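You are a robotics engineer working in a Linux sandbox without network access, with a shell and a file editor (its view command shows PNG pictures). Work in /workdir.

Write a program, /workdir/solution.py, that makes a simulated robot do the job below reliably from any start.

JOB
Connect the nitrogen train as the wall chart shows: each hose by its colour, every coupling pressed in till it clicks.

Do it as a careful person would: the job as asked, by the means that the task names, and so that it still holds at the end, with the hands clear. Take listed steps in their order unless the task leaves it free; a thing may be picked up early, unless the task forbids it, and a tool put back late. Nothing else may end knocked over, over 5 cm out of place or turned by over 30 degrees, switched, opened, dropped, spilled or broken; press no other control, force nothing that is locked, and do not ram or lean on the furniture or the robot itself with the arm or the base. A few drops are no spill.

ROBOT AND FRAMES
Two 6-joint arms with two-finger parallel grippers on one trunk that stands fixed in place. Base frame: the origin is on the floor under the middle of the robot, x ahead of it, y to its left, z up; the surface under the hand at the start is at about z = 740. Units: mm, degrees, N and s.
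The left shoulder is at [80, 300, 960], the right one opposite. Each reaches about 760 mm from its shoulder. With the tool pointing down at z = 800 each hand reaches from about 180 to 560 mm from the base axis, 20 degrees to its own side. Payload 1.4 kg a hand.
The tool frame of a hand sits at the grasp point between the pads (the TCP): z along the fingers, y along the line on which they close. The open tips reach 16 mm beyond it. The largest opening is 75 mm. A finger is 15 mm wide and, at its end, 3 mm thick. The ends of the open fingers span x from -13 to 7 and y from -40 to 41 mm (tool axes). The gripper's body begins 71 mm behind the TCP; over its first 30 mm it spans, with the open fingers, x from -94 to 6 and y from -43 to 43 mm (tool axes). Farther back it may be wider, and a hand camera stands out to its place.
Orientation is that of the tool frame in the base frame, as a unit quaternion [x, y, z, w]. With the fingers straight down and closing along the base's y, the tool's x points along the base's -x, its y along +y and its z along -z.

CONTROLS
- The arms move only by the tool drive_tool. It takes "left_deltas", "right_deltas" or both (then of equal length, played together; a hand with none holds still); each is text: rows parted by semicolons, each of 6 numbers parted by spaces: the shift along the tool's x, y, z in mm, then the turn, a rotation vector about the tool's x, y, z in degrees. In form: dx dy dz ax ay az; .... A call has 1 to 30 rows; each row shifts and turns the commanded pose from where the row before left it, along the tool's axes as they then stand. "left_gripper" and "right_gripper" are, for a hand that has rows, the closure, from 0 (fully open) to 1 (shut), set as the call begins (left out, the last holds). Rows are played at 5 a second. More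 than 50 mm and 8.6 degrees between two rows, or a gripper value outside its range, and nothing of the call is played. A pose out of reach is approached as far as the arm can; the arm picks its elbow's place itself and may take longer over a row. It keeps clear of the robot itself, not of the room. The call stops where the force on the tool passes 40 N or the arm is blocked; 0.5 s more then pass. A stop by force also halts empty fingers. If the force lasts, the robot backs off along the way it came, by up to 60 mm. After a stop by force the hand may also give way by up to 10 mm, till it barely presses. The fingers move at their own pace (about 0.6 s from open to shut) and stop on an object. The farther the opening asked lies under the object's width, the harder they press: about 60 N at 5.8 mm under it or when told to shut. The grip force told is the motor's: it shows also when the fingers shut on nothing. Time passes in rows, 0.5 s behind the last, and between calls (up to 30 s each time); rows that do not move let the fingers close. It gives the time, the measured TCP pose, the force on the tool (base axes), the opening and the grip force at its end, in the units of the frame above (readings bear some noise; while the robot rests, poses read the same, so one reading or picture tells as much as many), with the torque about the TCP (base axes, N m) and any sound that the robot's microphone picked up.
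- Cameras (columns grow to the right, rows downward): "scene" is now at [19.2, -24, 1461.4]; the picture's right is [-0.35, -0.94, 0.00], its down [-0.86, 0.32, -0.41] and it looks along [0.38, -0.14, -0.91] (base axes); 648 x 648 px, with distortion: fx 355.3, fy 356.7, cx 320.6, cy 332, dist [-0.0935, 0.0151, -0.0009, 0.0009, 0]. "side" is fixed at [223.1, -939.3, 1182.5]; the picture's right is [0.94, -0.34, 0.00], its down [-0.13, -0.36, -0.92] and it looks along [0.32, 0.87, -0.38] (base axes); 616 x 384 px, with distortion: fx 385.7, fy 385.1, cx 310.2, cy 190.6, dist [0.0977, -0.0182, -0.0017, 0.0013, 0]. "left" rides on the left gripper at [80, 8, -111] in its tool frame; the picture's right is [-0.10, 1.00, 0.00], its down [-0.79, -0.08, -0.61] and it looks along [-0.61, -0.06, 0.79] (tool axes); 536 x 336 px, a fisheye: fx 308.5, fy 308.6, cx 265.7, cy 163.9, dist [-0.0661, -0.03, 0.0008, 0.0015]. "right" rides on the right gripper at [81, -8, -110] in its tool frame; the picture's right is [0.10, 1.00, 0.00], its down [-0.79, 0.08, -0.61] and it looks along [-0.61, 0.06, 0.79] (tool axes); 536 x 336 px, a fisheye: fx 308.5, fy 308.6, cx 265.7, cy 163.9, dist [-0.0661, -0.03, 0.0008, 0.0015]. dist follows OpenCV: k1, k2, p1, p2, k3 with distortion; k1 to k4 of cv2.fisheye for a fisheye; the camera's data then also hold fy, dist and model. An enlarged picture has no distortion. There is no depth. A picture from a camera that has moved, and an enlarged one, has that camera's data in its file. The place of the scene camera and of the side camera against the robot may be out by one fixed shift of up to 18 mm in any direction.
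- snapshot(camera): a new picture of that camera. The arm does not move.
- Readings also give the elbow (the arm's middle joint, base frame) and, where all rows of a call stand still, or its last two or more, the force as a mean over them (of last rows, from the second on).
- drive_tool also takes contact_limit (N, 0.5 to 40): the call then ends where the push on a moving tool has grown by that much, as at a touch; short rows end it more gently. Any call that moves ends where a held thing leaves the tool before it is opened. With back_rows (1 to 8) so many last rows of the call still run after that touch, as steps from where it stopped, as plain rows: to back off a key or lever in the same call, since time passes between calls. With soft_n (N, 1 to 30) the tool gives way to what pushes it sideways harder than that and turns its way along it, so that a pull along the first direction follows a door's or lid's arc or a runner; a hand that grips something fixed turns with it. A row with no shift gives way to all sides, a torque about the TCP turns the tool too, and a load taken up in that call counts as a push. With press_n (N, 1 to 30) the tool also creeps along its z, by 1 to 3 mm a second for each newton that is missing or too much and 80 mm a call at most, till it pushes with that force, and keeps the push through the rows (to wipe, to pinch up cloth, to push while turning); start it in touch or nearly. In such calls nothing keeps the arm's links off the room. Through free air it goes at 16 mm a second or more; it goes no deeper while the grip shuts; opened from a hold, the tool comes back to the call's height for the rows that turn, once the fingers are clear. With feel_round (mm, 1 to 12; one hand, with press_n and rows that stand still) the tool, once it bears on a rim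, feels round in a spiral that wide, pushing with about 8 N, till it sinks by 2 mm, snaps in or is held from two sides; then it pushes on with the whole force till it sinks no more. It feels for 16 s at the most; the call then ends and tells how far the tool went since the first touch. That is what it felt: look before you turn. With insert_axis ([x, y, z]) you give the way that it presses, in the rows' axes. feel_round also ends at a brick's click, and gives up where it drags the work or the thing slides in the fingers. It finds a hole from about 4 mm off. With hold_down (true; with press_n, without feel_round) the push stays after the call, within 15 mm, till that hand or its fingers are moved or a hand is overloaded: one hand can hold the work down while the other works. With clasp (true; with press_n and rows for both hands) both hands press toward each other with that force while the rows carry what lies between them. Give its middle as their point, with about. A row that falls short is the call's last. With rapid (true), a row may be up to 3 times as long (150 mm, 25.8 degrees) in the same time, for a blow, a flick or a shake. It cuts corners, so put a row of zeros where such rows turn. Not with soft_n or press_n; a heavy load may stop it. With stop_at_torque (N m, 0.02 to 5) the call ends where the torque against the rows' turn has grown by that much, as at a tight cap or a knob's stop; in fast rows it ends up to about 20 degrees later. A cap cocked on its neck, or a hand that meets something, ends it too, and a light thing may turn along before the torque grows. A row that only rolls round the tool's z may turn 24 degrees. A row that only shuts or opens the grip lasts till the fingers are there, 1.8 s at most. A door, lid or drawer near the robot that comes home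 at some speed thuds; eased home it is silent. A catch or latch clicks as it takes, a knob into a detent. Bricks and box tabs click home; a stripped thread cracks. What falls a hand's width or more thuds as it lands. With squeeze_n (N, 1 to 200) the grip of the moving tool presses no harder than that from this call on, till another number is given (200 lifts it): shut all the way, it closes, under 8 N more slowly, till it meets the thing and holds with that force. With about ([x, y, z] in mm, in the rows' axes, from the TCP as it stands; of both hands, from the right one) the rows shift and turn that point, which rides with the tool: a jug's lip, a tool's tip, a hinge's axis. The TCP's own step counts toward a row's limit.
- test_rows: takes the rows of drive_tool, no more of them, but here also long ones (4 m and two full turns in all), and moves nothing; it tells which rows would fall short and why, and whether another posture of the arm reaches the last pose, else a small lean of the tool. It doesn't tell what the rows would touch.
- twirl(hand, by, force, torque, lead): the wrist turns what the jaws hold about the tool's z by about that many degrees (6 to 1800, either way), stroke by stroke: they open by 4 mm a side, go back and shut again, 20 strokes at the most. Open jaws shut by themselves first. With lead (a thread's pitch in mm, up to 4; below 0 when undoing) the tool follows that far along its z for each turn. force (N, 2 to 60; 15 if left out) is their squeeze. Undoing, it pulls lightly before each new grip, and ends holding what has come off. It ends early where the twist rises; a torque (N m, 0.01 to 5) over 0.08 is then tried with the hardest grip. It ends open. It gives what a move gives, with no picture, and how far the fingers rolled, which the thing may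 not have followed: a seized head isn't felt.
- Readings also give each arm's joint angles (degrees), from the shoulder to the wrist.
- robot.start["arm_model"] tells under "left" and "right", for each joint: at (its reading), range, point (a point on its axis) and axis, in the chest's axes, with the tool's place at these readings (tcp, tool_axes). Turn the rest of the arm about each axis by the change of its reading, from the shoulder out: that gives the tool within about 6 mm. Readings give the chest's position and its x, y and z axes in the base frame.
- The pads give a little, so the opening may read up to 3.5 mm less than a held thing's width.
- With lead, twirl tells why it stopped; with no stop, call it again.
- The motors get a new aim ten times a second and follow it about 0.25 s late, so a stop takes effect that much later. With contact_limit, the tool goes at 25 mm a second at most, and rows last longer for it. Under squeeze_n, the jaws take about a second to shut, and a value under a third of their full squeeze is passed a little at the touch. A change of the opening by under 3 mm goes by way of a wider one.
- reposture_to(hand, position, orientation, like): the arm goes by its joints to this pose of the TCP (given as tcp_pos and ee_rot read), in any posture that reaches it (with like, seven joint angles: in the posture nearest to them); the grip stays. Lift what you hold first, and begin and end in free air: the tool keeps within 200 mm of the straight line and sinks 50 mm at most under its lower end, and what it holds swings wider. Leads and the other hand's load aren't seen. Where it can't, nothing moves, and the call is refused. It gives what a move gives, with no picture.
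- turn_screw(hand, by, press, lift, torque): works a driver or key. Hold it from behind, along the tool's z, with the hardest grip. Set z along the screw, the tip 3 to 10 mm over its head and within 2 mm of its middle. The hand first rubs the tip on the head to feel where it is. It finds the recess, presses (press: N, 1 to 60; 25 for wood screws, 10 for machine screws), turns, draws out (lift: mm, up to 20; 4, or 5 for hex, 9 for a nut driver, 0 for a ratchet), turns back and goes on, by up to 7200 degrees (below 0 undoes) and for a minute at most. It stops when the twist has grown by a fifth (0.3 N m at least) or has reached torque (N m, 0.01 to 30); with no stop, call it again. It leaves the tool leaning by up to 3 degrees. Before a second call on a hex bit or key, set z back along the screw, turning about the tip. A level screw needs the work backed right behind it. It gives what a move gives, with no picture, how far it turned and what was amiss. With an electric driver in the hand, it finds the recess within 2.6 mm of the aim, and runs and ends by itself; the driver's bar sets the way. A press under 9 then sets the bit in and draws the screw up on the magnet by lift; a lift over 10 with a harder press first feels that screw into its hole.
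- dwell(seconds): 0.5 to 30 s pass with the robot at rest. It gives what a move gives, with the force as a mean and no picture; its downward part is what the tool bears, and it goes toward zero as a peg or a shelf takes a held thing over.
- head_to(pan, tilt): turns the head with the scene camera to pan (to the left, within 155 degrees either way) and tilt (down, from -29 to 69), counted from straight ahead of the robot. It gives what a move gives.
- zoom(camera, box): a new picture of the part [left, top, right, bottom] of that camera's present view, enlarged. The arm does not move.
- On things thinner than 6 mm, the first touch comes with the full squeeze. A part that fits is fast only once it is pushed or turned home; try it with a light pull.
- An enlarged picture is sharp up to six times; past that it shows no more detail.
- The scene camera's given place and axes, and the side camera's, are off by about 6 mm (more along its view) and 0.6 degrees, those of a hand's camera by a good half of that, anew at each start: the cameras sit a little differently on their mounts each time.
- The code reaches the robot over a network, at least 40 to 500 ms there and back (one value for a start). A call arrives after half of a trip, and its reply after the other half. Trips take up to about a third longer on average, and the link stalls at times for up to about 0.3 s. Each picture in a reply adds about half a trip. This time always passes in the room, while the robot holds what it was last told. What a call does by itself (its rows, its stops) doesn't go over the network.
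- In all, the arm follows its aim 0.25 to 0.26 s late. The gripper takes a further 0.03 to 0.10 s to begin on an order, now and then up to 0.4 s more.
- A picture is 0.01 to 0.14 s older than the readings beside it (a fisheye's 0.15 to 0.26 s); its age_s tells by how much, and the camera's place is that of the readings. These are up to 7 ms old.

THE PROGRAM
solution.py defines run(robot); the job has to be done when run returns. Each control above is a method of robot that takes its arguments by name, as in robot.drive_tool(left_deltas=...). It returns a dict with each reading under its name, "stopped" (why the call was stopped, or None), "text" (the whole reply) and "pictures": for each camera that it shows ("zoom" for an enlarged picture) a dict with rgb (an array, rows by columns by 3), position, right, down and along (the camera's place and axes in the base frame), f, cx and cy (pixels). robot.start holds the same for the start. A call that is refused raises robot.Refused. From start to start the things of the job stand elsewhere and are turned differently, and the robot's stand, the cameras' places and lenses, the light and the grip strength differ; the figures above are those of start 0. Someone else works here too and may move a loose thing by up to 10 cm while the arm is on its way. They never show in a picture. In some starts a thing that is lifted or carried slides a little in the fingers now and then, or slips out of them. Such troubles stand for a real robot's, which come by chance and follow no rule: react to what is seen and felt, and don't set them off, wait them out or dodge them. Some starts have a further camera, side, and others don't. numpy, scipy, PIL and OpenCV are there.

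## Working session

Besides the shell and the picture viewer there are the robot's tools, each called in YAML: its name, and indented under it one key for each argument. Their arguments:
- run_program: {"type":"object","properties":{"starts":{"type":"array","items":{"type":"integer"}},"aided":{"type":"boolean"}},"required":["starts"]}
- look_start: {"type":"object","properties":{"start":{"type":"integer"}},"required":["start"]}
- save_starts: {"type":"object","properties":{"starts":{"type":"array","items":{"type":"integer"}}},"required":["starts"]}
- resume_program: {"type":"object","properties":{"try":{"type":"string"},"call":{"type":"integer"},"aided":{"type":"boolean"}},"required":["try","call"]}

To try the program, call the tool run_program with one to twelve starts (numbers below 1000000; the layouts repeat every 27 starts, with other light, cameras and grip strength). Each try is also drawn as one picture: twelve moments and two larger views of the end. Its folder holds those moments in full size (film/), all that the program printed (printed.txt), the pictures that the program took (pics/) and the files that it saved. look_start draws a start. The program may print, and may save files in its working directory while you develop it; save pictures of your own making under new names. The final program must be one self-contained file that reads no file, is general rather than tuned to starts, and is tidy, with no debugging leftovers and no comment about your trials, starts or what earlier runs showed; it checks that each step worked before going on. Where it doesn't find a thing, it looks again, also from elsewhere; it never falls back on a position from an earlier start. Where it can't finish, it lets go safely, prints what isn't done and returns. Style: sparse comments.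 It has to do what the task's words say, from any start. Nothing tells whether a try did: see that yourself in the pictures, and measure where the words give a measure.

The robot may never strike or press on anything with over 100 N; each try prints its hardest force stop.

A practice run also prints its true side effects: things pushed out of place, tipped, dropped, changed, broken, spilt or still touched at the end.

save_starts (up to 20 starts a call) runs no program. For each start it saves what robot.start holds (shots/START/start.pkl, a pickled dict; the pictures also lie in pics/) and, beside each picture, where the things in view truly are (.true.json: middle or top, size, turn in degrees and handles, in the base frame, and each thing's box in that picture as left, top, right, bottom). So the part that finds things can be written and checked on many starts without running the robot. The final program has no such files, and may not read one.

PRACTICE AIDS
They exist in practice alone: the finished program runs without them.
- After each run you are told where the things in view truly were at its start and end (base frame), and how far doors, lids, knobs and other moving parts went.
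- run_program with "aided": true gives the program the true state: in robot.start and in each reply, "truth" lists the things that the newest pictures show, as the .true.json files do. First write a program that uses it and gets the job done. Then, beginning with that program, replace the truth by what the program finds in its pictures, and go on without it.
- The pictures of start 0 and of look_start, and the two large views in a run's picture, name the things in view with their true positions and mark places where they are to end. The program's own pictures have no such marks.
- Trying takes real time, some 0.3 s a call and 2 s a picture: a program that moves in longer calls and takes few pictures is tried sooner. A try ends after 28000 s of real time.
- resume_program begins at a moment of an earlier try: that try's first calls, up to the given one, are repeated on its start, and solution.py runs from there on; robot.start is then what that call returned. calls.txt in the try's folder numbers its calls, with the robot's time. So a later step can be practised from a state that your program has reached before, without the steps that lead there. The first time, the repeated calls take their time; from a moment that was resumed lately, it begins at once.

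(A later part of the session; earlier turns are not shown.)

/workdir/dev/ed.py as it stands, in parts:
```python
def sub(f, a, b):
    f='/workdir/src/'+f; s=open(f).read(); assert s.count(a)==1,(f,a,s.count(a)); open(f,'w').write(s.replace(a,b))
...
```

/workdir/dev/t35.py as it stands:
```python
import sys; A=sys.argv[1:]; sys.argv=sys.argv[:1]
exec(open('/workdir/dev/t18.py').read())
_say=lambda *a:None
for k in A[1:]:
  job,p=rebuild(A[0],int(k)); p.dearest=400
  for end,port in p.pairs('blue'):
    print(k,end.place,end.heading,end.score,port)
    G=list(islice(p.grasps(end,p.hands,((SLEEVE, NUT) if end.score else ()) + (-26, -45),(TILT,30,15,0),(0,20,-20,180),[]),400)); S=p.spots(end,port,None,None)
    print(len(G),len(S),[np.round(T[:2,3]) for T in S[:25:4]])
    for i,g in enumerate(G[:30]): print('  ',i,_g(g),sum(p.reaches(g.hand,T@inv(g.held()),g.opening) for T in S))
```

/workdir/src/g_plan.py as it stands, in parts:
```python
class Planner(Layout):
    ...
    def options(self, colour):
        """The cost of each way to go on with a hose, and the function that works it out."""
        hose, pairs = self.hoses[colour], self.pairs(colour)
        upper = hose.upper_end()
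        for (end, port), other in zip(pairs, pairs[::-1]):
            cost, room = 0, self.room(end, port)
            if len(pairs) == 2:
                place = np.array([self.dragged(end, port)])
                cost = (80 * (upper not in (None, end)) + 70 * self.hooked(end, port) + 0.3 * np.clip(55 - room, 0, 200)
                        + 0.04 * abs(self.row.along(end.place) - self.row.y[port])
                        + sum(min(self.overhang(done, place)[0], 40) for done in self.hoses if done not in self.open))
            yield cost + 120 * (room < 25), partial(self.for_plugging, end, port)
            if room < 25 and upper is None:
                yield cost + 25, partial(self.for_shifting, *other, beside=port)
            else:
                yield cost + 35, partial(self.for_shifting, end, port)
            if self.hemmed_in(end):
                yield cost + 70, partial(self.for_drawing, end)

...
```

View /workdir/v/s.png

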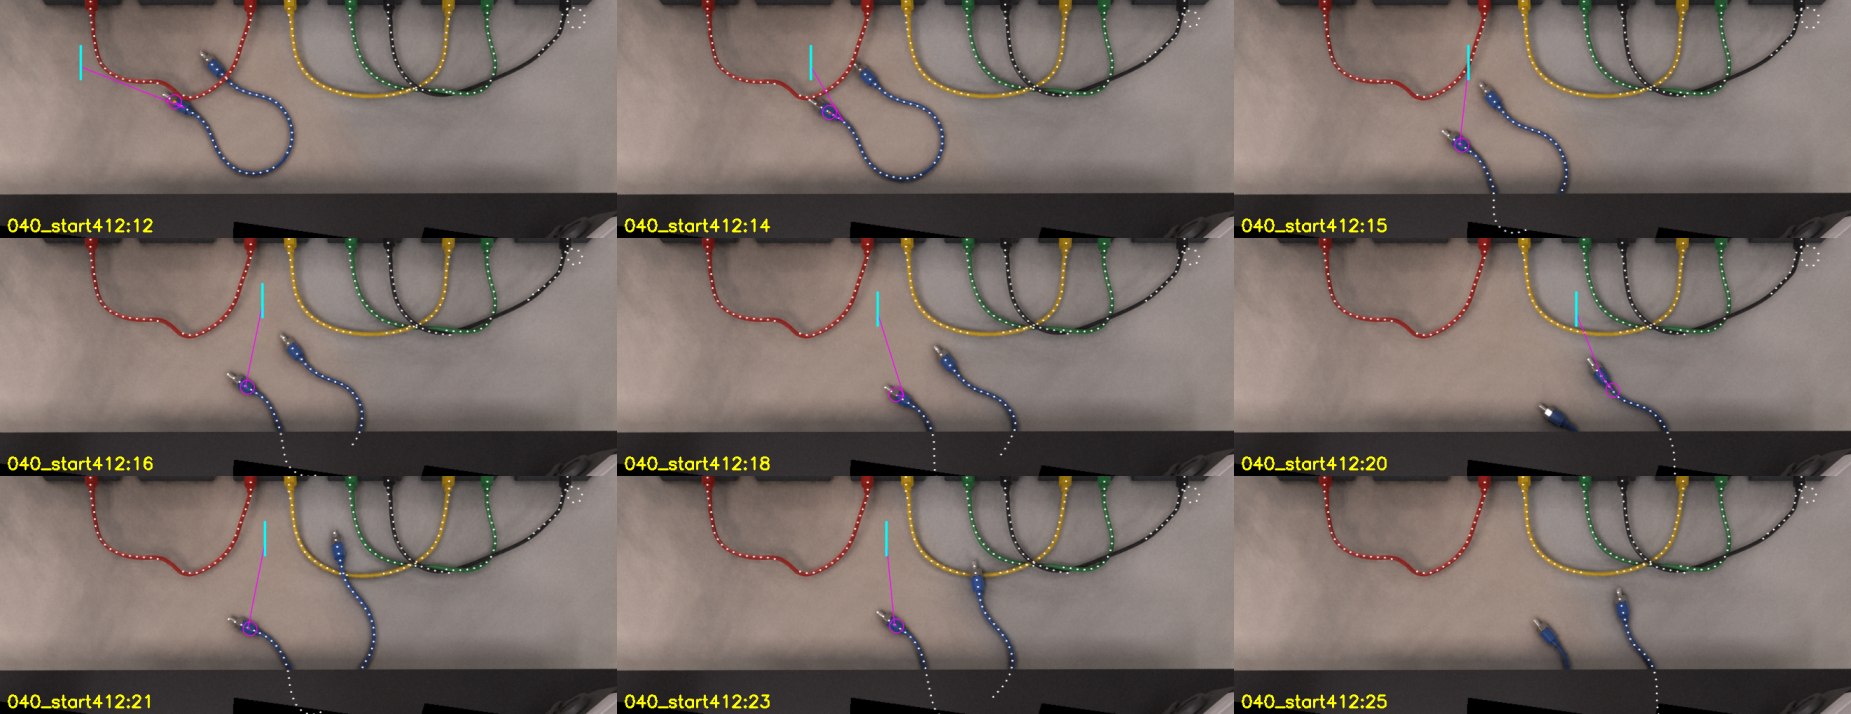

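```bash
cd /workdir; python3 dev/t35.py 040_start412 25 | cut -c1-200 | head -50; cat src/c_hose.py
```

```text
25 [ -80.27 -264.01  747.5 ] 178.50000000000003 0 0
0 25 [array([379., -96.]), array([391., -96.]), array([ 379., -120.]), array([ 379., -108.]), array([ 367., -120.]), array([ 391., -108.]), array([ 403., -108.])]
25 [ 283.25 -159.91  747.5 ] 14.0 0.9889419 2
31 25 [array([ 355., -316.]), array([ 355., -328.]), array([ 367., -304.]), array([ 367., -328.]), array([ 379., -304.]), array([ 367., -292.]), array([ 355., -292.])]
   0 right blue(187,-438,14) st-3 tilt0 turn0 open32 cost1 sweep None retreat (0,0) 0
   1 right blue(187,-438,14) st12 tilt0 turn0 open32 cost7 sweep None retreat (0,0) 0
   2 right blue(187,-438,14) st-26 tilt0 turn0 open22 cost10 sweep None retreat (0,0) 14
   3 right blue(187,-438,14) st-3 tilt0 turn20 open36 cost13 sweep None retreat (0,0) 0
   4 right blue(187,-438,14) st-3 tilt0 turn-20 open36 cost13 sweep None retreat (0,0) 0
   5 right blue(187,-438,14) st-45 tilt0 turn0 open22 cost18 sweep None retreat (0,0) 24
   6 right blue(187,-438,14) st12 tilt0 turn20 open36 cost19 sweep None retreat (0,0) 0
   7 right blue(187,-438,14) st12 tilt0 turn-20 open36 cost19 sweep None retreat (0,0) 0
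   8 right blue(187,-438,14) st-26 tilt0 turn20 open22 cost22 sweep None retreat (0,0) 14
   9 right blue(187,-438,14) st-26 tilt0 turn-20 open22 cost22 sweep None retreat (0,0) 14
   10 right blue(187,-438,14) st-45 tilt0 turn20 open22 cost30 sweep None retreat (0,0) 24
   11 right blue(187,-438,14) st-45 tilt0 turn-20 open22 cost30 sweep None retreat (0,0) 24
   12 left blue(187,-438,14) st-3 tilt30 turn180 open32 cost35 sweep None retreat (0,0) 0
   13 left blue(187,-438,14) st-3 tilt15 turn180 open32 cost36 sweep None retreat (0,0) 0
   14 left blue(187,-438,14) st-3 tilt0 turn0 open32 cost38 sweep None retreat (0,0) 0
   15 left blue(187,-438,14) st12 tilt15 turn180 open32 cost41 sweep None retreat (0,0) 0
   16 left blue(187,-438,14) st12 tilt0 turn0 open32 cost43 sweep None retreat (0,0) 0
   17 left blue(187,-438,14) st-26 tilt30 turn180 open22 cost46 sweep None retreat (0,0) 0
   18 left blue(187,-438,14) st-26 tilt15 turn180 open22 cost47 sweep None retreat (0,0) 0
   19 left blue(187,-438,14) st-26 tilt0 turn0 open22 cost49 sweep None retreat (0,0) 0
   20 left blue(187,-438,14) st-3 tilt0 turn20 open36 cost50 sweep None retreat (0,0) 0
   21 left blue(187,-438,14) st-3 tilt0 turn-20 open36 cost50 sweep None retreat (0,0) 0
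   22 left blue(187,-438,14) st-45 tilt44 turn180 open22 cost54 sweep None retreat (0,0) 0
   23 left blue(187,-438,14) st12 tilt0 turn20 open36 cost55 sweep None retreat (0,0) 0
   24 left blue(187,-438,14) st12 tilt0 turn-20 open36 cost55 sweep None retreat (0,0) 0
   25 left blue(187,-438,14) st-45 tilt30 turn180 open22 cost56 sweep None retreat (0,0) 0
   26 left blue(187,-438,14) st-45 tilt15 turn180 open22 cost57 sweep None retreat (0,0) 0
   27 left blue(187,-438,14) st-45 tilt0 turn0 open22 cost59 sweep None retreat (0,0) 0
   28 left blue(187,-438,14) st-26 tilt0 turn20 open22 cost61 sweep None retreat (0,0) 0
   29 left blue(187,-438,14) st-26 tilt0 turn-20 open22 cost61 sweep None retreat (0,0) 0


STRIDE, HOSE_LENGTH = 5.0, 350.0


def meetings(a, b):
    """Where two lines cross: the index of the stretch on each, and the point."""
    u, v, offset = np.diff(a)[:, None], np.diff(b), b[:-1] - a[:-1, None]
    with np.errstate(all="ignore"):
        s, t = (offset / v).imag / (u / v).imag, (offset / u).imag / -(v / u).imag
    return [(i, j, a[i] + s[i, j] * u[i, 0]) for i, j in np.argwhere((s >= 0) & (s < 1) & (t >= 0) & (t < 1))]


def inside(line, points, inward):
    """How far points lie inside the loop of a line whose ends are carried on to the boxes."""
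    outline = np.r_[line[0] + 300 * flat(inward), line, line[-1] + 300 * flat(inward)]
    outline = np.float32(lifted(outline, 0)[:, :2])
    return np.array([cv2.pointPolygonTest(outline, (float(p.real), float(p.imag)), True) for p in points])


class Hose:
    """A hose from the tip of its left coupling to that of its right one: line as it appears, points as it hangs."""

    LEAD = np.outer(np.arange(TIP, -COLLAR, -STRIDE), [1, 0, 0])

    def __init__(self, bench, ends, middle, score):
        self.bench, self.colour, self.score = bench, ends[0].colour, score
        first, second = (bench.apparent(apply(end.T, self.LEAD)) for end in ends)
        line = np.r_[first, middle, second[::-1]]
        steps = np.diff(line)
        turning = np.angle(steps[1:] / steps[:-1]).sum()
        self.ends, self.line = (list(ends), line) if turning > 0 else (list(ends[::-1]), line[::-1])
        self.loose = [end for end in self.ends if end.port is None]
        self.free = np.min([self.from_end(end) + (1e3 if end.port is None else -TIP - COLLAR) for end in self.ends], 0)
        sag, reach = (36, 300) if self.loose else (17, 175)
        z = PORT_Z - sag * np.sin(np.pi / 2 * np.clip(self.free / reach, 0, 1)) ** 2
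        self.points = on_level(bench.eye, lifted(self.line, AXIS_Z), z)

    def partner(self, end):
        return self.ends[end is self.ends[0]]

    def side(self, end):
        return 1 if end is self.ends[0] else -1

    def from_end(self, end):
        """The length along the hose from an end's tip to each point."""
        lengths = np.r_[0, np.cumsum(np.abs(np.diff(self.line)))]
        return lengths if end is self.ends[0] else lengths[-1] - lengths

    def frame(self, end, station):
        """The level pose on a coupling or its hose, at a station counted forward from the sleeve's middle."""
        if station > -COLLAR:
            return end.T @ shift(station)
        near = np.abs(self.from_end(end) - TIP + station) < 11
        points = self.points[near][np.argsort(self.from_end(end)[near])]
        place = np.r_[points.mean(0)[:2], end.place[2] if station > -60 else AXIS_Z]
        return level(place, np.angle(flat(points[0] - points[-1]), deg=True))

    def height(self, end, station):
        return np.interp(TIP - station, *np.array(sorted(zip(self.from_end(end), self.points[:, 2]))).T)

    def showing_at(self, point):
        return self.bench.at(self.bench.shares[self.colour], np.array([point]))[0]

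    def showing(self, index, point):
        """How clearly this hose shows at a point of its line."""
        if min(index, len(self.line) - 2 - index) < (TIP - HEX) / STRIDE:
            return 0.45
        way = self.line[index + 1] - self.line[index]
        return self.bench.at(self.bench.shares[self.colour], point + way / abs(way) * np.arange(-2, 3)).mean()

    def crossings(self, other):
        """The indices on this line and on the other's where this hose lies over the other."""
        return [(i, j) for i, j, point in meetings(self.line, other.line)
                if self.showing(i, point) - other.showing(j, point) > 0.2]

    def hump(self, top, shares):
        """Lifts the points to a height where their share is 0, and less and less up to a share of 1."""
        z = 746 + (top - 746) * np.cos(np.pi / 2 * np.clip(shares, 0, 1)) ** 2
        self.points = on_level(self.bench.eye, lifted(self.line, AXIS_Z), np.maximum(self.points[:, 2], z))

    def rest_on(self, other):
        """Lifts this hose where it lies over another."""
        lengths = self.from_end(self.ends[0])
        for i, j in self.crossings(other):
            spans = np.clip([lengths[i] - TIP, lengths[-1] - lengths[i] - TIP], 20, 130)
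            self.hump(other.points[j, 2] + 6, np.abs(lengths - lengths[i]) / np.where(lengths < lengths[i], *spans))

    def correct(self, end, T):
        """Puts a loose end where a close look has found it."""
        end.T = T
        self.hump(T[2, 3], self.from_end(end) / 130 - 0.5)

    def upper_end(self):
        """Where the hose crosses itself, the end whose part runs on top, unshaded by the other."""
        def shade(index, point):
            way = self.line[index + 1] - self.line[index]
            return self.bench.at(self.bench.image.max(2), point + way / abs(way) * np.arange(-7, 8)).min()

        for i, j, point in meetings(self.line, self.line):
            if j > i + 3:
                return self.ends[int(shade(j, point) > shade(i, point))]
        return None


class Tracer:
    """Finds the hose of one colour by following it from its couplings."""

    def __init__(self, bench, colour):
        self.bench, self.colour = bench, colour
        others = np.max([share * (name != colour) for name, share in bench.shares.items()], 0)
        unknown = bench.hidden | (np.arange(len(others))[:, None] > bench.depth - 6) * (colour == "black")
        self.support = np.max([1.2 * cv2.GaussianBlur(bench.shares[colour], (0, 0), 2.2),
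                               0.5 * cv2.GaussianBlur(others, (0, 0), 1.5), np.float32(0.5 * unknown)], 0)

    def follow(self, end, count):
        """The likeliest ways on from a coupling: their points, last directions and scores."""
        points = self.bench.apparent(apply(end.T, [[-COLLAR, 0, 0]]))[:, None]
        way, bend, score = -np.exp(1j * np.radians([end.heading])), np.zeros(1), np.zeros(1)
        for _ in range(count):
            parent, change = (g.ravel() for g in np.meshgrid(np.arange(len(score)), [0, 1.5, -1.5, 4, -4, 9, -9]))
            bend = bend[parent] + change
            way = way[parent] * np.exp(1j * np.radians(bend))
            point = points[parent, -1] + STRIDE * way
            gain = self.bench.at(self.support, point)
            score = score[parent] + gain - (change / 12) ** 2 - (bend / 45) ** 2
            order = np.argsort(-score)
            cells = np.round(np.c_[point.real, point.imag, 8 * np.angle(way)] / np.where(gain > 0.55, 1.2, 2.5)[:, None])
            keep = order[np.sort(np.unique(cells[order] @ [1e8, 1e4, 1], return_index=True)[1])[:700]]
            points, way, bend, score = np.c_[points[parent[keep]], point[keep]], way[keep], bend[keep], score[keep]
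        return points, way, score / count

    def joined(self, ends, halves):
        (a, way_a, score_a), (b, way_b, score_b) = halves
        join, bend = (b[:, -1] - a[:, -1, None]) / way_a[:, None], np.angle(-way_b / way_a[:, None])
        misfit = ((join.real - 22) / 14) ** 2 + ((join.imag - join.real * bend / 2) / 2.5) ** 2 + (bend / 0.5) ** 2
        scores = (score_a[:, None] + score_b - misfit / a.shape[1]) / 2
        i, j = np.unravel_index(scores.argmax(), scores.shape)
        return Hose(self.bench, ends, np.r_[a[i], b[j, ::-1]], scores[i, j])

    def hose(self, seated):
        """The hose with these couplings in ports, or None. An end that is out of sight has the score 0."""
        taken = [self.bench.apparent(end.place) for end in seated]
        found = [end for end in self.bench.couplings(self.colour) if all(abs(flat(end.place) - p) > 20 for p in taken)]
        ends = seated + found[:2 * (2 - len(seated))]
        halves = [self.follow(end, int(HOSE_LENGTH / 2 / STRIDE) - 2) for end in ends]
        hoses = [self.joined((ends[i], ends[j]), (halves[i], halves[j]))
                 for i, j in combinations(range(len(ends)), 2) if i == 0 or not seated]
        best = max(hoses, key=lambda hose: hose.score + 0.5 * sum(end.score for end in hose.ends), default=None)
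        if len(seated) == 2 or best and best.score > 0.35:
            return best
        if not ends or ends[0].score < 0.7:
            return None
        points, way, score = (part[0] for part in self.follow(ends[0], int(HOSE_LENGTH / STRIDE)))
        unseen = Coupling(self.colour, level(lifted(points[-1] + COLLAR * way, AXIS_Z), np.angle(way, deg=True)), 0)
        return Hose(self.bench, (ends[0], unseen), points[:-1], score)
```

```bash
cd /workdir; cat > /tmp/e.py <<'E'
exec(open('/workdir/dev/ed.py').read())
sub('g_plan.py','''            if room < 25 and upper is None:
                yield cost + 25, partial(self.for_shifting, *other, beside=port)
            else:
                yield cost + 35, partial(self.for_shifting, end, port)
''','''            if cramped := room < 25 and upper is None:
                yield cost + 25, partial(self.for_shifting, *other, beside=port)
            yield cost + 35 + 130 * cramped, partial(self.for_shifting, end, port)
''')
E
python3 /tmp/e.py; python3 dev/t18.py 040_start412 25 | cut -c1-250; cat dev/t16.py | head -30; ./build.sh dev
```

```text
[529 0s] SURVEY 2 blu(550,-543,179|0.00) blu(187,-438,14) 1:11.5 3:10.0 4:12.0 7:11.5 5:11.5 8:11.0 9:12.5 6:12.0 
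040_start412 25 right blue(187,-438,14) st-26 tilt0 turn0 open22 cost10 sweep None retreat (0,0) SPOT 4 {'blu': 0} [23, 58, 196, 101, 241, 146] t1.0
# first planner move on all layouts, offline
import glob, sys, os
os.chdir('/tmp')
for f in sorted(glob.glob('/workdir/src/*.py'))+['/workdir/dev/hook.py','/workdir/dev/io.py']: exec(open(f).read())
print=_print
W={"blue": (0, 2), "red": (1, 3), "yellow": (4, 7), "green": (5, 8), "black": (6, 9)}
ims=[]
for s in ([int(a) for a in sys.argv[1:]] or SEEN):
    row,V=layout(s); B=Bench(V[-3:],row)
    st=pickle.load(open(f'/workdir/shots/{s}/start.pkl','rb')); job=Job(type('R',(),dict(start=st)))
    for h in job.hands: h.row=row
    H={k:Tracer(B,k).hose([]) for k in W}; t=time.time()
    p=Planner(B,H,W,job.hands,[]); g,goal=p.next_move(Counter(),150); route=p.route_to_spot(g,goal) if np.ndim(goal) else p.route_to_port(g,goal)
    print(s,'x%.0f'%row.T[0,3],_g(g),'SPOT' if np.ndim(goal) else goal,len(route),{k[:3]:round(v) for k,v in p.ranking().items()},'t%.1f'%(time.time()-t))
    im=draw(p,g,route); cv2.putText(im,str(s),(140,330),0,0.8,(255,255,0),2); ims.append(im[:,110:-110])
ims=[cv2.resize(i,None,fx=0.7,fy=0.7,interpolation=cv2.INTER_AREA) for i in ims]; ims+=[ims[0]*0]*(-len(ims)%3)
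for k in range(0,len(ims),12): save('ab'[k//12],np.vstack([np.hstack(ims[i:i+3]) for i in range(k,min(k+12,len(ims)),3)]))
```

run_program:
  starts: [401,412,439,466,452,458,449,442,445,447,455,460]
  aided: true

```text
start 401: the program ran to its end; ended at 636 s after 442 calls; force stops 0; side effects: none; picture: runs/041_start401/film.png
truly, at the start (base frame, mm): blue hose middle [320.0, 57.0, 743.0]; blue coupling middle [411.0, 110.0, 747.0], turned -74.0 degrees; blue coupling middle [425.0, 62.0, 747.0], turned -73.0 degrees; red hose middle [331.0, 237.0, 743.0]; red coupling middle [431.0, 268.0, 747.0], turned -86.0 degrees; red coupling middle [434.0, 219.0, 747.0], turned -86.0 degrees; yellow hose middle [315.0, -140.0, 745.0]; yellow coupling middle [420.0, -155.0, 747.0], turned -111.0 degrees; yellow coupling middle [397.0, -205.0, 747.0], turned -114.0 degrees; green hose middle [306.0, -110.0, 745.0]; green coupling middle [392.0, -58.0, 747.0], turned -75.0 degrees; green coupling middle [417.0, -109.0, 748.0], turned -77.0 degrees; black hose middle [259.0, -323.0, 743.0]; black coupling middle [350.0, -272.0, 747.0], turned -75.0 degrees; black coupling middle [364.0, -320.0, 747.0], turned -75.0 degrees
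truly, at the end (base frame, mm): blue hose middle [350.0, 233.0, 764.0]; blue coupling middle [448.0, 313.0, 782.0], turned -89.0 degrees; blue coupling middle [448.0, 153.0, 781.0], turned -90.0 degrees; red hose middle [356.0, 153.0, 768.0]; red coupling middle [448.0, 261.0, 782.0], turned -89.0 degrees; red coupling middle [448.0, 44.0, 782.0], turned -91.0 degrees; yellow hose middle [357.0, -119.0, 765.0]; yellow coupling middle [448.0, -9.0, 782.0], turned -89.0 degrees; yellow coupling middle [448.0, -226.0, 782.0], turned -90.0 degrees; green hose middle [353.0, -182.0, 765.0]; green coupling middle [448.0, -92.0, 782.0], turned -90.0 degrees; green coupling middle [448.0, -278.0, 782.0], turned -92.0 degrees; black hose middle [361.0, -266.0, 770.0]; black coupling middle [448.0, -144.0, 782.0], turned -88.0 degrees; black coupling middle [448.0, -387.0, 782.0], turned -91.0 degrees; funnel middle [-60.0, 790.0, 962.0], turned -160.0 degrees
clicked 10 setbacks {'green': 0.5, 'yellow': 0.5} steps 22 real 1328

start 412: the program ran to its end; ended at 727 s after 494 calls; force stops 0; side effects: none; picture: runs/041_start412/film.png
truly, at the start (base frame, mm): blue hose middle [259.0, 55.0, 743.0]; blue coupling middle [325.0, 136.0, 747.0], turned -53.0 degrees; blue coupling middle [355.0, 96.0, 747.0], turned -53.0 degrees; red hose middle [279.0, 330.0, 743.0]; red coupling middle [380.0, 304.0, 747.0], turned -118.0 degrees; red coupling middle [356.0, 260.0, 747.0], turned -118.0 degrees; yellow hose middle [232.0, -233.0, 747.0]; yellow coupling middle [306.0, -173.0, 747.0], turned -68.0 degrees; yellow coupling middle [343.0, -206.0, 748.0], turned -67.0 degrees; green hose middle [304.0, -50.0, 743.0]; green coupling middle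 [379.0, 22.0, 747.0], turned -60.0 degrees; green coupling middle [405.0, -21.0, 747.0], turned -60.0 degrees; black hose middle [229.0, -264.0, 743.0]; black coupling middle [334.0, -283.0, 747.0], turned -114.0 degrees; black coupling middle [308.0, -330.0, 747.0], turned -114.0 degrees
truly, at the end (base frame, mm): blue hose middle [358.0, 204.0, 762.0]; blue coupling middle [448.0, 313.0, 782.0], turned -89.0 degrees; blue coupling middle [448.0, 153.0, 781.0], turned -90.0 degrees; red hose middle [370.0, 169.0, 776.0]; red coupling middle [448.0, 261.0, 781.0], turned -90.0 degrees; red coupling middle [448.0, 44.0, 782.0], turned -91.0 degrees; yellow hose middle [357.0, -118.0, 768.0]; yellow coupling middle [448.0, -9.0, 782.0], turned -89.0 degrees; yellow coupling middle [448.0, -226.0, 782.0], turned -91.0 degrees; green hose middle [359.0, -202.0, 767.0]; green coupling middle [448.0, -92.0, 782.0], turned -89.0 degrees; green coupling middle [448.0, -278.0, 782.0], turned -90.0 degrees; black hose middle [362.0, -255.0, 772.0]; black coupling middle [448.0, -144.0, 782.0], turned -89.0 degrees; black coupling middle [448.0, -387.0, 782.0], turned -93.0 degrees
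clicked 10 setbacks {'blue': 1.5} steps 22 real 1676

start 439: the program ran to its end; ended at 665 s after 486 calls; force stops 1, the hardest at 40 N; side effects: none; picture: runs/041_start439/film.png
truly, at the start (base frame, mm): blue hose middle [259.0, 55.0, 743.0]; blue coupling middle [325.0, 136.0, 747.0], turned -53.0 degrees; blue coupling middle [355.0, 96.0, 747.0], turned -53.0 degrees; red hose middle [279.0, 330.0, 743.0]; red coupling middle [380.0, 304.0, 747.0], turned -118.0 degrees; red coupling middle [356.0, 260.0, 747.0], turned -118.0 degrees; yellow hose middle [232.0, -233.0, 747.0]; yellow coupling middle [306.0, -173.0, 747.0], turned -68.0 degrees; yellow coupling middle [343.0, -206.0, 748.0], turned -67.0 degrees; green hose middle [304.0, -50.0, 743.0]; green coupling middle [379.0, 22.0, 747.0], turned -60.0 degrees; green coupling middle [405.0, -21.0, 747.0], turned -60.0 degrees; black hose middle [229.0, -264.0, 743.0]; black coupling middle [334.0, -283.0, 747.0], turned -114.0 degrees; black coupling middle [308.0, -330.0, 747.0], turned -114.0 degrees
truly, at the end (base frame, mm): blue hose middle [350.0, 233.0, 763.0]; blue coupling middle [448.0, 313.0, 782.0], turned -89.0 degrees; blue coupling middle [448.0, 153.0, 781.0], turned -90.0 degrees; red hose middle [356.0, 154.0, 767.0]; red coupling middle [448.0, 261.0, 782.0], turned -89.0 degrees; red coupling middle [448.0, 44.0, 782.0], turned -92.0 degrees; yellow hose middle [357.0, -119.0, 767.0]; yellow coupling middle [448.0, -9.0, 782.0], turned -88.0 degrees; yellow coupling middle [448.0, -226.0, 782.0], turned -91.0 degrees; green hose middle [353.0, -184.0, 763.0]; green coupling middle [448.0, -92.0, 782.0], turned -90.0 degrees; green coupling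 middle [448.0, -278.0, 782.0], turned -91.0 degrees; black hose middle [361.0, -266.0, 773.0]; black coupling middle [448.0, -144.0, 782.0], turned -88.0 degrees; black coupling middle [448.0, -387.0, 782.0], turned -91.0 degrees; funnel middle [-60.0, 790.0, 962.0], turned -160.0 degrees
clicked 10 setbacks {'red': 1.5, 'black': 1} steps 23 real 1439

start 466: the program ran to its end; ended at 823 s after 472 calls; force stops 0; side effects: none; picture: runs/041_start466/film.png
truly, at the start (base frame, mm): blue hose middle [259.0, 55.0, 743.0]; blue coupling middle [325.0, 136.0, 747.0], turned -53.0 degrees; blue coupling middle [355.0, 96.0, 747.0], turned -53.0 degrees; red hose middle [279.0, 330.0, 743.0]; red coupling middle [380.0, 304.0, 747.0], turned -118.0 degrees; red coupling middle [356.0, 260.0, 747.0], turned -118.0 degrees; yellow hose middle [232.0, -233.0, 747.0]; yellow coupling middle [306.0, -173.0, 747.0], turned -68.0 degrees; yellow coupling middle [343.0, -206.0, 748.0], turned -67.0 degrees; green hose middle [304.0, -50.0, 743.0]; green coupling middle [379.0, 22.0, 747.0], turned -60.0 degrees; green coupling middle [405.0, -21.0, 747.0], turned -60.0 degrees; black hose middle [229.0, -264.0, 743.0]; black coupling middle [334.0, -283.0, 747.0], turned -114.0 degrees; black coupling middle [308.0, -330.0, 747.0], turned -114.0 degrees
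truly, at the end (base frame, mm): blue hose middle [350.0, 233.0, 765.0]; blue coupling middle [448.0, 313.0, 782.0], turned -90.0 degrees; blue coupling middle [448.0, 153.0, 782.0], turned -90.0 degrees; red hose middle [356.0, 153.0, 770.0]; red coupling middle [448.0, 261.0, 782.0], turned -89.0 degrees; red coupling middle [448.0, 44.0, 782.0], turned -91.0 degrees; yellow hose middle [357.0, -119.0, 768.0]; yellow coupling middle [448.0, -9.0, 782.0], turned -89.0 degrees; yellow coupling middle [448.0, -226.0, 782.0], turned -91.0 degrees; green hose middle [360.0, -203.0, 766.0]; green coupling middle [448.0, -92.0, 782.0], turned -88.0 degrees; green coupling middle [448.0, -278.0, 781.0], turned -90.0 degrees; black hose middle [362.0, -255.0, 771.0]; black coupling middle [448.0, -144.0, 782.0], turned -89.0 degrees; black coupling middle [448.0, -387.0, 782.0], turned -93.0 degrees; funnel middle [-60.0, 790.0, 962.0], turned -160.0 degrees
clicked 10 setbacks {'red': 1} steps 21 real 1727

start 452: the program ran to its end; ended at 788 s after 559 calls; force stops 0; side effects: none; picture: runs/041_start452/film.png
truly, at the start (base frame, mm): blue hose middle [397.0, 27.0, 743.0]; blue coupling middle [501.0, 29.0, 747.0], turned -103.0 degrees; blue coupling middle [491.0, -20.0, 747.0], turned -103.0 degrees; red hose middle [419.0, 177.0, 743.0]; red coupling middle [493.0, 252.0, 747.0], turned -59.0 degrees; red coupling middle [519.0, 209.0, 747.0], turned -59.0 degrees; yellow hose middle [362.0, -237.0, 745.0]; yellow coupling middle [456.0, -254.0, 747.0], turned -116.0 degrees; yellow coupling middle [455.0, -296.0, 747.0], turned -112.0 degrees; green hose middle [418.0, -162.0, 746.0]; green coupling middle [496.0, -90.0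, 747.0], turned -59.0 degrees; green coupling middle [512.0, -126.0, 748.0], turned -56.0 degrees; black hose middle [326.0, -416.0, 743.0]; black coupling middle [420.0, -369.0, 747.0], turned -77.0 degrees; black coupling middle [431.0, -418.0, 747.0], turned -77.0 degrees
truly, at the end (base frame, mm): blue hose middle [450.0, 183.0, 764.0]; blue coupling middle [548.0, 263.0, 782.0], turned -89.0 degrees; blue coupling middle [548.0, 103.0, 782.0], turned -90.0 degrees; red hose middle [456.0, 103.0, 769.0]; red coupling middle [548.0, 211.0, 782.0], turned -89.0 degrees; red coupling middle [548.0, -6.0, 782.0], turned -91.0 degrees; yellow hose middle [457.0, -165.0, 768.0]; yellow coupling middle [548.0, -59.0, 782.0], turned -89.0 degrees; yellow coupling middle [548.0, -276.0, 782.0], turned -91.0 degrees; green hose middle [454.0, -234.0, 763.0]; green coupling middle [548.0, -142.0, 782.0], turned -90.0 degrees; green coupling middle [548.0, -328.0, 782.0], turned -91.0 degrees; black hose middle [462.0, -315.0, 770.0]; black coupling middle [548.0, -194.0, 782.0], turned -89.0 degrees; black coupling middle [548.0, -437.0, 782.0], turned -92.0 degrees
clicked 10 setbacks {'green': 0.5, 'yellow': 1.0, 'red': 1.0, 'black': 1} steps 26 real 1696

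start 458: the program ran to its end; ended at 800 s after 559 calls; force stops 0; side effects: none; picture: runs/041_start458/film.png
truly, at the start (base frame, mm): blue hose middle [280.0, 99.0, 743.0]; blue coupling middle [376.0, 141.0, 747.0], turned -80.0 degrees; blue coupling middle [384.0, 92.0, 747.0], turned -80.0 degrees; red hose middle [233.0, 253.0, 743.0]; red coupling middle [337.0, 260.0, 747.0], turned -100.0 degrees; red coupling middle [329.0, 210.0, 747.0], turned -100.0 degrees; yellow hose middle [305.0, -93.0, 747.0]; yellow coupling middle [406.0, -129.0, 748.0], turned -122.0 degrees; yellow coupling middle [376.0, -163.0, 747.0], turned -119.0 degrees; green hose middle [301.0, -80.0, 743.0]; green coupling middle [363.0, 0.0, 747.0], turned -55.0 degrees; green coupling middle [408.0, -43.0, 747.0], turned -58.0 degrees; black hose middle [331.0, -253.0, 743.0]; black coupling middle [435.0, -240.0, 747.0], turned -97.0 degrees; black coupling middle [429.0, -289.0, 747.0], turned -96.0 degrees
truly, at the end (base frame, mm): blue hose middle [350.0, 232.0, 763.0]; blue coupling middle [448.0, 313.0, 782.0], turned -89.0 degrees; blue coupling middle [448.0, 153.0, 781.0], turned -90.0 degrees; red hose middle [357.0, 153.0, 767.0]; red coupling middle [448.0, 261.0, 782.0], turned -89.0 degrees; red coupling middle [448.0, 44.0, 782.0], turned -90.0 degrees; yellow hose middle [358.0, -118.0, 764.0]; yellow coupling middle [448.0, -9.0, 782.0], turned -89.0 degrees; yellow coupling middle [448.0, -226.0, 782.0], turned -90.0 degrees; green hose middle [353.0, -184.0, 765.0]; green coupling middle [448.0, -92.0, 782.0], turned -90.0 degrees; green coupling middle [448.0, -278.0, 782.0], turned -91.0 degrees; black hose middle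 [364.0, -266.0, 760.0]; black coupling middle [448.0, -144.0, 782.0], turned -89.0 degrees; black coupling middle [448.0, -387.0, 782.0], turned -91.0 degrees
clicked 10 setbacks {'red': 0.5, 'green': 2.0} steps 24 real 1795

start 449: the program ran to its end; ended at 1052 s after 726 calls; force stops 0; side effects: none; picture: runs/041_start449/film.png
truly, at the start (base frame, mm): blue hose middle [331.0, 63.0, 743.0]; blue coupling middle [433.0, 86.0, 747.0], turned -91.0 degrees; blue coupling middle [432.0, 36.0, 747.0], turned -91.0 degrees; red hose middle [348.0, 283.0, 743.0]; red coupling middle [451.0, 304.0, 747.0], turned -92.0 degrees; red coupling middle [449.0, 254.0, 747.0], turned -92.0 degrees; yellow hose middle [338.0, -154.0, 746.0]; yellow coupling middle [435.0, -144.0, 748.0], turned -97.0 degrees; yellow coupling middle [441.0, -170.0, 747.0], turned -87.0 degrees; green hose middle [297.0, -128.0, 745.0]; green coupling middle [356.0, -37.0, 747.0], turned -44.0 degrees; green coupling middle [368.0, -67.0, 747.0], turned -34.0 degrees; black hose middle [242.0, -373.0, 743.0]; black coupling middle [322.0, -305.0, 747.0], turned -63.0 degrees; black coupling middle [344.0, -349.0, 747.0], turned -63.0 degrees
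truly, at the end (base frame, mm): blue hose middle [400.0, 233.0, 764.0]; blue coupling middle [498.0, 313.0, 782.0], turned -90.0 degrees; blue coupling middle [498.0, 153.0, 781.0], turned -90.0 degrees; red hose middle [406.0, 153.0, 768.0]; red coupling middle [498.0, 261.0, 782.0], turned -89.0 degrees; red coupling middle [498.0, 44.0, 782.0], turned -91.0 degrees; yellow hose middle [408.0, -130.0, 765.0]; yellow coupling middle [498.0, -9.0, 782.0], turned -88.0 degrees; yellow coupling middle [498.0, -226.0, 782.0], turned -91.0 degrees; green hose middle [408.0, -170.0, 763.0]; green coupling middle [498.0, -91.0, 782.0], turned -91.0 degrees; green coupling middle [498.0, -278.0, 782.0], turned -91.0 degrees; black hose middle [411.0, -266.0, 771.0]; black coupling middle [498.0, -144.0, 782.0], turned -88.0 degrees; black coupling middle [498.0, -387.0, 782.0], turned -91.0 degrees; funnel middle [-10.0, 790.0, 962.0], turned -160.0 degrees
clicked 10 setbacks {'yellow': 3.0, 'red': 0.5, 'green': 1.5} steps 27 real 2411

start 442: the program ran to its end; ended at 818 s after 574 calls; force stops 0; side effects: none; picture: runs/041_start442/film.png
truly, at the start (base frame, mm): blue hose middle [332.0, -6.0, 743.0]; blue coupling middle [403.0, 71.0, 747.0], turned -57.0 degrees; blue coupling middle [431.0, 29.0, 747.0], turned -57.0 degrees; red hose middle [268.0, 170.0, 743.0]; red coupling middle [368.0, 200.0, 747.0], turned -87.0 degrees; red coupling middle [371.0, 150.0, 747.0], turned -87.0 degrees; yellow hose middle [235.0, -234.0, 743.0]; yellow coupling middle [333.0, -272.0, 747.0], turned -125.0 degrees; yellow coupling middle [304.0, -313.0, 747.0], turned -125.0 degrees; green hose middle [295.0, -216.0, 749.0]; green coupling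 middle [382.0, -150.0, 747.0], turned -66.0 degrees; green coupling middle [403.0, -196.0, 747.0], turned -66.0 degrees; black hose middle [312.0, -479.0, 743.0]; black coupling middle [411.0, -442.0, 747.0], turned -83.0 degrees; black coupling middle [416.0, -492.0, 747.0], turned -83.0 degrees
truly, at the end (base frame, mm): blue hose middle [358.0, 109.0, 766.0]; blue coupling middle [448.0, 213.0, 782.0], turned -89.0 degrees; blue coupling middle [448.0, 52.0, 782.0], turned -89.0 degrees; red hose middle [357.0, 61.0, 766.0]; red coupling middle [448.0, 161.0, 782.0], turned -88.0 degrees; red coupling middle [448.0, -56.0, 782.0], turned -92.0 degrees; yellow hose middle [357.0, -218.0, 768.0]; yellow coupling middle [448.0, -109.0, 782.0], turned -89.0 degrees; yellow coupling middle [448.0, -326.0, 782.0], turned -90.0 degrees; green hose middle [351.0, -281.0, 761.0]; green coupling middle [448.0, -192.0, 782.0], turned -90.0 degrees; green coupling middle [448.0, -378.0, 782.0], turned -91.0 degrees; black hose middle [362.0, -365.0, 770.0]; black coupling middle [448.0, -244.0, 782.0], turned -90.0 degrees; black coupling middle [448.0, -487.0, 782.0], turned -91.0 degrees; funnel middle [-60.0, 690.0, 962.0], turned -160.0 degrees
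clicked 10 setbacks {'blue': 0.5, 'black': 1} steps 22 real 1710

start 445: the program ran to its end; ended at 802 s after 569 calls; force stops 0; side effects: none; picture: runs/041_start445/film.png
truly, at the start (base frame, mm): blue hose middle [365.0, 68.0, 743.0]; blue coupling middle [458.0, 117.0, 747.0], turned -76.0 degrees; blue coupling middle [470.0, 69.0, 747.0], turned -76.0 degrees; red hose middle [339.0, 187.0, 743.0]; red coupling middle [431.0, 237.0, 747.0], turned -75.0 degrees; red coupling middle [444.0, 189.0, 747.0], turned -75.0 degrees; yellow hose middle [282.0, -162.0, 745.0]; yellow coupling middle [378.0, -129.0, 748.0], turned -85.0 degrees; yellow coupling middle [389.0, -172.0, 747.0], turned -82.0 degrees; green hose middle [323.0, -83.0, 743.0]; green coupling middle [400.0, -11.0, 747.0], turned -61.0 degrees; green coupling middle [424.0, -55.0, 747.0], turned -60.0 degrees; black hose middle [367.0, -257.0, 743.0]; black coupling middle [473.0, -241.0, 747.0], turned -95.0 degrees; black coupling middle [465.0, -290.0, 747.0], turned -93.0 degrees; funnel middle [-10.0, 790.0, 962.0], turned -160.0 degrees
truly, at the end (base frame, mm): blue hose middle [408.0, 210.0, 766.0]; blue coupling middle [498.0, 313.0, 782.0], turned -89.0 degrees; blue coupling middle [498.0, 152.0, 782.0], turned -90.0 degrees; red hose middle [407.0, 162.0, 767.0]; red coupling middle [498.0, 261.0, 782.0], turned -89.0 degrees; red coupling middle [498.0, 44.0, 782.0], turned -92.0 degrees; yellow hose middle [417.0, -136.0, 770.0]; yellow coupling middle [498.0, -9.0, 782.0], turned -89.0 degrees; yellow coupling middle [498.0, -226.0, 782.0], turned -90.0 degrees; green hose middle [403.0, -185.0, 764.0]; green coupling middle [498.0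, -92.0, 782.0], turned -90.0 degrees; green coupling middle [498.0, -278.0, 782.0], turned -91.0 degrees; black hose middle [419.0, -247.0, 768.0]; black coupling middle [498.0, -143.0, 781.0], turned -90.0 degrees; black coupling middle [498.0, -387.0, 782.0], turned -92.0 degrees; funnel middle [-10.0, 790.0, 962.0], turned -160.0 degrees
clicked 10 setbacks {'yellow': 3.5, 'blue': 0.5} steps 28 real 1769

start 447: the program ran to its end; ended at 1464 s after 1067 calls; force stops 0; side effects: none; picture: runs/041_start447/film.png
truly, at the start (base frame, mm): blue hose middle [329.0, 125.0, 743.0]; blue coupling middle [438.0, 115.0, 747.0], turned -106.0 degrees; blue coupling middle [414.0, 75.0, 747.0], turned -105.0 degrees; red hose middle [340.0, 265.0, 743.0]; red coupling middle [441.0, 254.0, 747.0], turned -111.0 degrees; red coupling middle [429.0, 205.0, 747.0], turned -111.0 degrees; yellow hose middle [361.0, -300.0, 743.0]; yellow coupling middle [423.0, -216.0, 747.0], turned -50.0 degrees; yellow coupling middle [455.0, -254.0, 747.0], turned -50.0 degrees; green hose middle [385.0, -1.0, 743.0]; green coupling middle [484.0, -33.0, 747.0], turned -122.0 degrees; green coupling middle [458.0, -75.0, 747.0], turned -122.0 degrees; black hose middle [306.0, -454.0, 743.0]; black coupling middle [385.0, -384.0, 747.0], turned -62.0 degrees; black coupling middle [408.0, -429.0, 747.0], turned -62.0 degrees
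truly, at the end (base frame, mm): blue hose middle [408.0, 158.0, 765.0]; blue coupling middle [498.0, 263.0, 782.0], turned -89.0 degrees; blue coupling middle [498.0, 102.0, 782.0], turned -90.0 degrees; red hose middle [407.0, 112.0, 766.0]; red coupling middle [498.0, 211.0, 782.0], turned -89.0 degrees; red coupling middle [498.0, -6.0, 782.0], turned -92.0 degrees; yellow hose middle [407.0, -168.0, 766.0]; yellow coupling middle [498.0, -59.0, 782.0], turned -89.0 degrees; yellow coupling middle [498.0, -276.0, 782.0], turned -91.0 degrees; green hose middle [404.0, -232.0, 759.0]; green coupling middle [498.0, -142.0, 782.0], turned -90.0 degrees; green coupling middle [498.0, -328.0, 781.0], turned -91.0 degrees; black hose middle [412.0, -315.0, 770.0]; black coupling middle [498.0, -194.0, 782.0], turned -89.0 degrees; black coupling middle [498.0, -437.0, 782.0], turned -91.0 degrees; funnel middle [-10.0, 740.0, 962.0], turned -160.0 degrees
clicked 10 setbacks {'black': 7, 'blue': 0.5} steps 34 real 3479

start 455: the program ran to its end; ended at 725 s after 510 calls; force stops 0; side effects: none; picture: runs/041_start455/film.png
truly, at the start (base frame, mm): blue hose middle [320.0, 57.0, 743.0]; blue coupling middle [411.0, 110.0, 747.0], turned -74.0 degrees; blue coupling middle [425.0, 62.0, 747.0], turned -73.0 degrees; red hose middle [331.0, 237.0, 743.0]; red coupling middle [431.0, 268.0, 747.0], turned -86.0 degrees; red coupling middle [434.0, 219.0, 747.0], turned -86.0 degrees; yellow hose middle [315.0, -140.0, 745.0]; yellow coupling middle [420.0, -155.0, 747.0], turned -111.0 degrees; yellow coupling middle [397.0, -205.0, 747.0], turned -114.0 degrees; green hose middle [306.0, -110.0, 745.0]; green coupling middle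 [392.0, -58.0, 747.0], turned -75.0 degrees; green coupling middle [417.0, -109.0, 748.0], turned -77.0 degrees; black hose middle [259.0, -323.0, 743.0]; black coupling middle [350.0, -272.0, 747.0], turned -75.0 degrees; black coupling middle [364.0, -320.0, 747.0], turned -75.0 degrees
truly, at the end (base frame, mm): blue hose middle [350.0, 233.0, 764.0]; blue coupling middle [448.0, 313.0, 782.0], turned -89.0 degrees; blue coupling middle [448.0, 153.0, 781.0], turned -91.0 degrees; red hose middle [356.0, 153.0, 768.0]; red coupling middle [448.0, 261.0, 782.0], turned -89.0 degrees; red coupling middle [448.0, 44.0, 782.0], turned -92.0 degrees; yellow hose middle [358.0, -119.0, 765.0]; yellow coupling middle [448.0, -9.0, 782.0], turned -89.0 degrees; yellow coupling middle [448.0, -226.0, 782.0], turned -91.0 degrees; green hose middle [354.0, -185.0, 764.0]; green coupling middle [448.0, -92.0, 782.0], turned -89.0 degrees; green coupling middle [448.0, -278.0, 782.0], turned -91.0 degrees; black hose middle [362.0, -265.0, 770.0]; black coupling middle [448.0, -144.0, 782.0], turned -90.0 degrees; black coupling middle [448.0, -387.0, 782.0], turned -91.0 degrees
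clicked 10 setbacks {'green': 0.5, 'yellow': 1} steps 22 real 1609

start 460: the program ran to its end; ended at 904 s after 512 calls; force stops 0; side effects: none; picture: runs/041_start460/film.png
truly, at the start (base frame, mm): blue hose middle [350.0, 27.0, 745.0]; blue coupling middle [427.0, 89.0, 747.0], turned -67.0 degrees; blue coupling middle [457.0, 52.0, 748.0], turned -66.0 degrees; red hose middle [377.0, 196.0, 743.0]; red coupling middle [457.0, 264.0, 747.0], turned -64.0 degrees; red coupling middle [479.0, 220.0, 747.0], turned -63.0 degrees; yellow hose middle [317.0, -224.0, 743.0]; yellow coupling middle [419.0, -212.0, 747.0], turned -98.0 degrees; yellow coupling middle [418.0, -262.0, 747.0], turned -99.0 degrees; green hose middle [354.0, 9.0, 745.0]; green coupling middle [463.0, -26.0, 747.0], turned -117.0 degrees; green coupling middle [412.0, -75.0, 747.0], turned -129.0 degrees; black hose middle [343.0, -354.0, 743.0]; black coupling middle [452.0, -347.0, 747.0], turned -98.0 degrees; black coupling middle [436.0, -394.0, 747.0], turned -99.0 degrees
truly, at the end (base frame, mm): blue hose middle [400.0, 234.0, 764.0]; blue coupling middle [498.0, 313.0, 782.0], turned -90.0 degrees; blue coupling middle [498.0, 153.0, 781.0], turned -90.0 degrees; red hose middle [407.0, 153.0, 768.0]; red coupling middle [498.0, 261.0, 782.0], turned -89.0 degrees; red coupling middle [498.0, 44.0, 782.0], turned -91.0 degrees; yellow hose middle [407.0, -117.0, 766.0]; yellow coupling middle [498.0, -9.0, 782.0], turned -89.0 degrees; yellow coupling middle [498.0, -226.0, 782.0], turned -91.0 degrees; green hose middle [403.0, -183.0, 766.0]; green coupling middle [498.0, -92.0, 782.0], turned -90.0 degrees; green coupling middle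 [498.0, -278.0, 782.0], turned -90.0 degrees; black hose middle [412.0, -266.0, 770.0]; black coupling middle [498.0, -144.0, 782.0], turned -89.0 degrees; black coupling middle [498.0, -387.0, 782.0], turned -91.0 degrees
clicked 10 setbacks {'blue': 0.5, 'red': 0.5, 'green': 2.5} steps 25 real 1782
```

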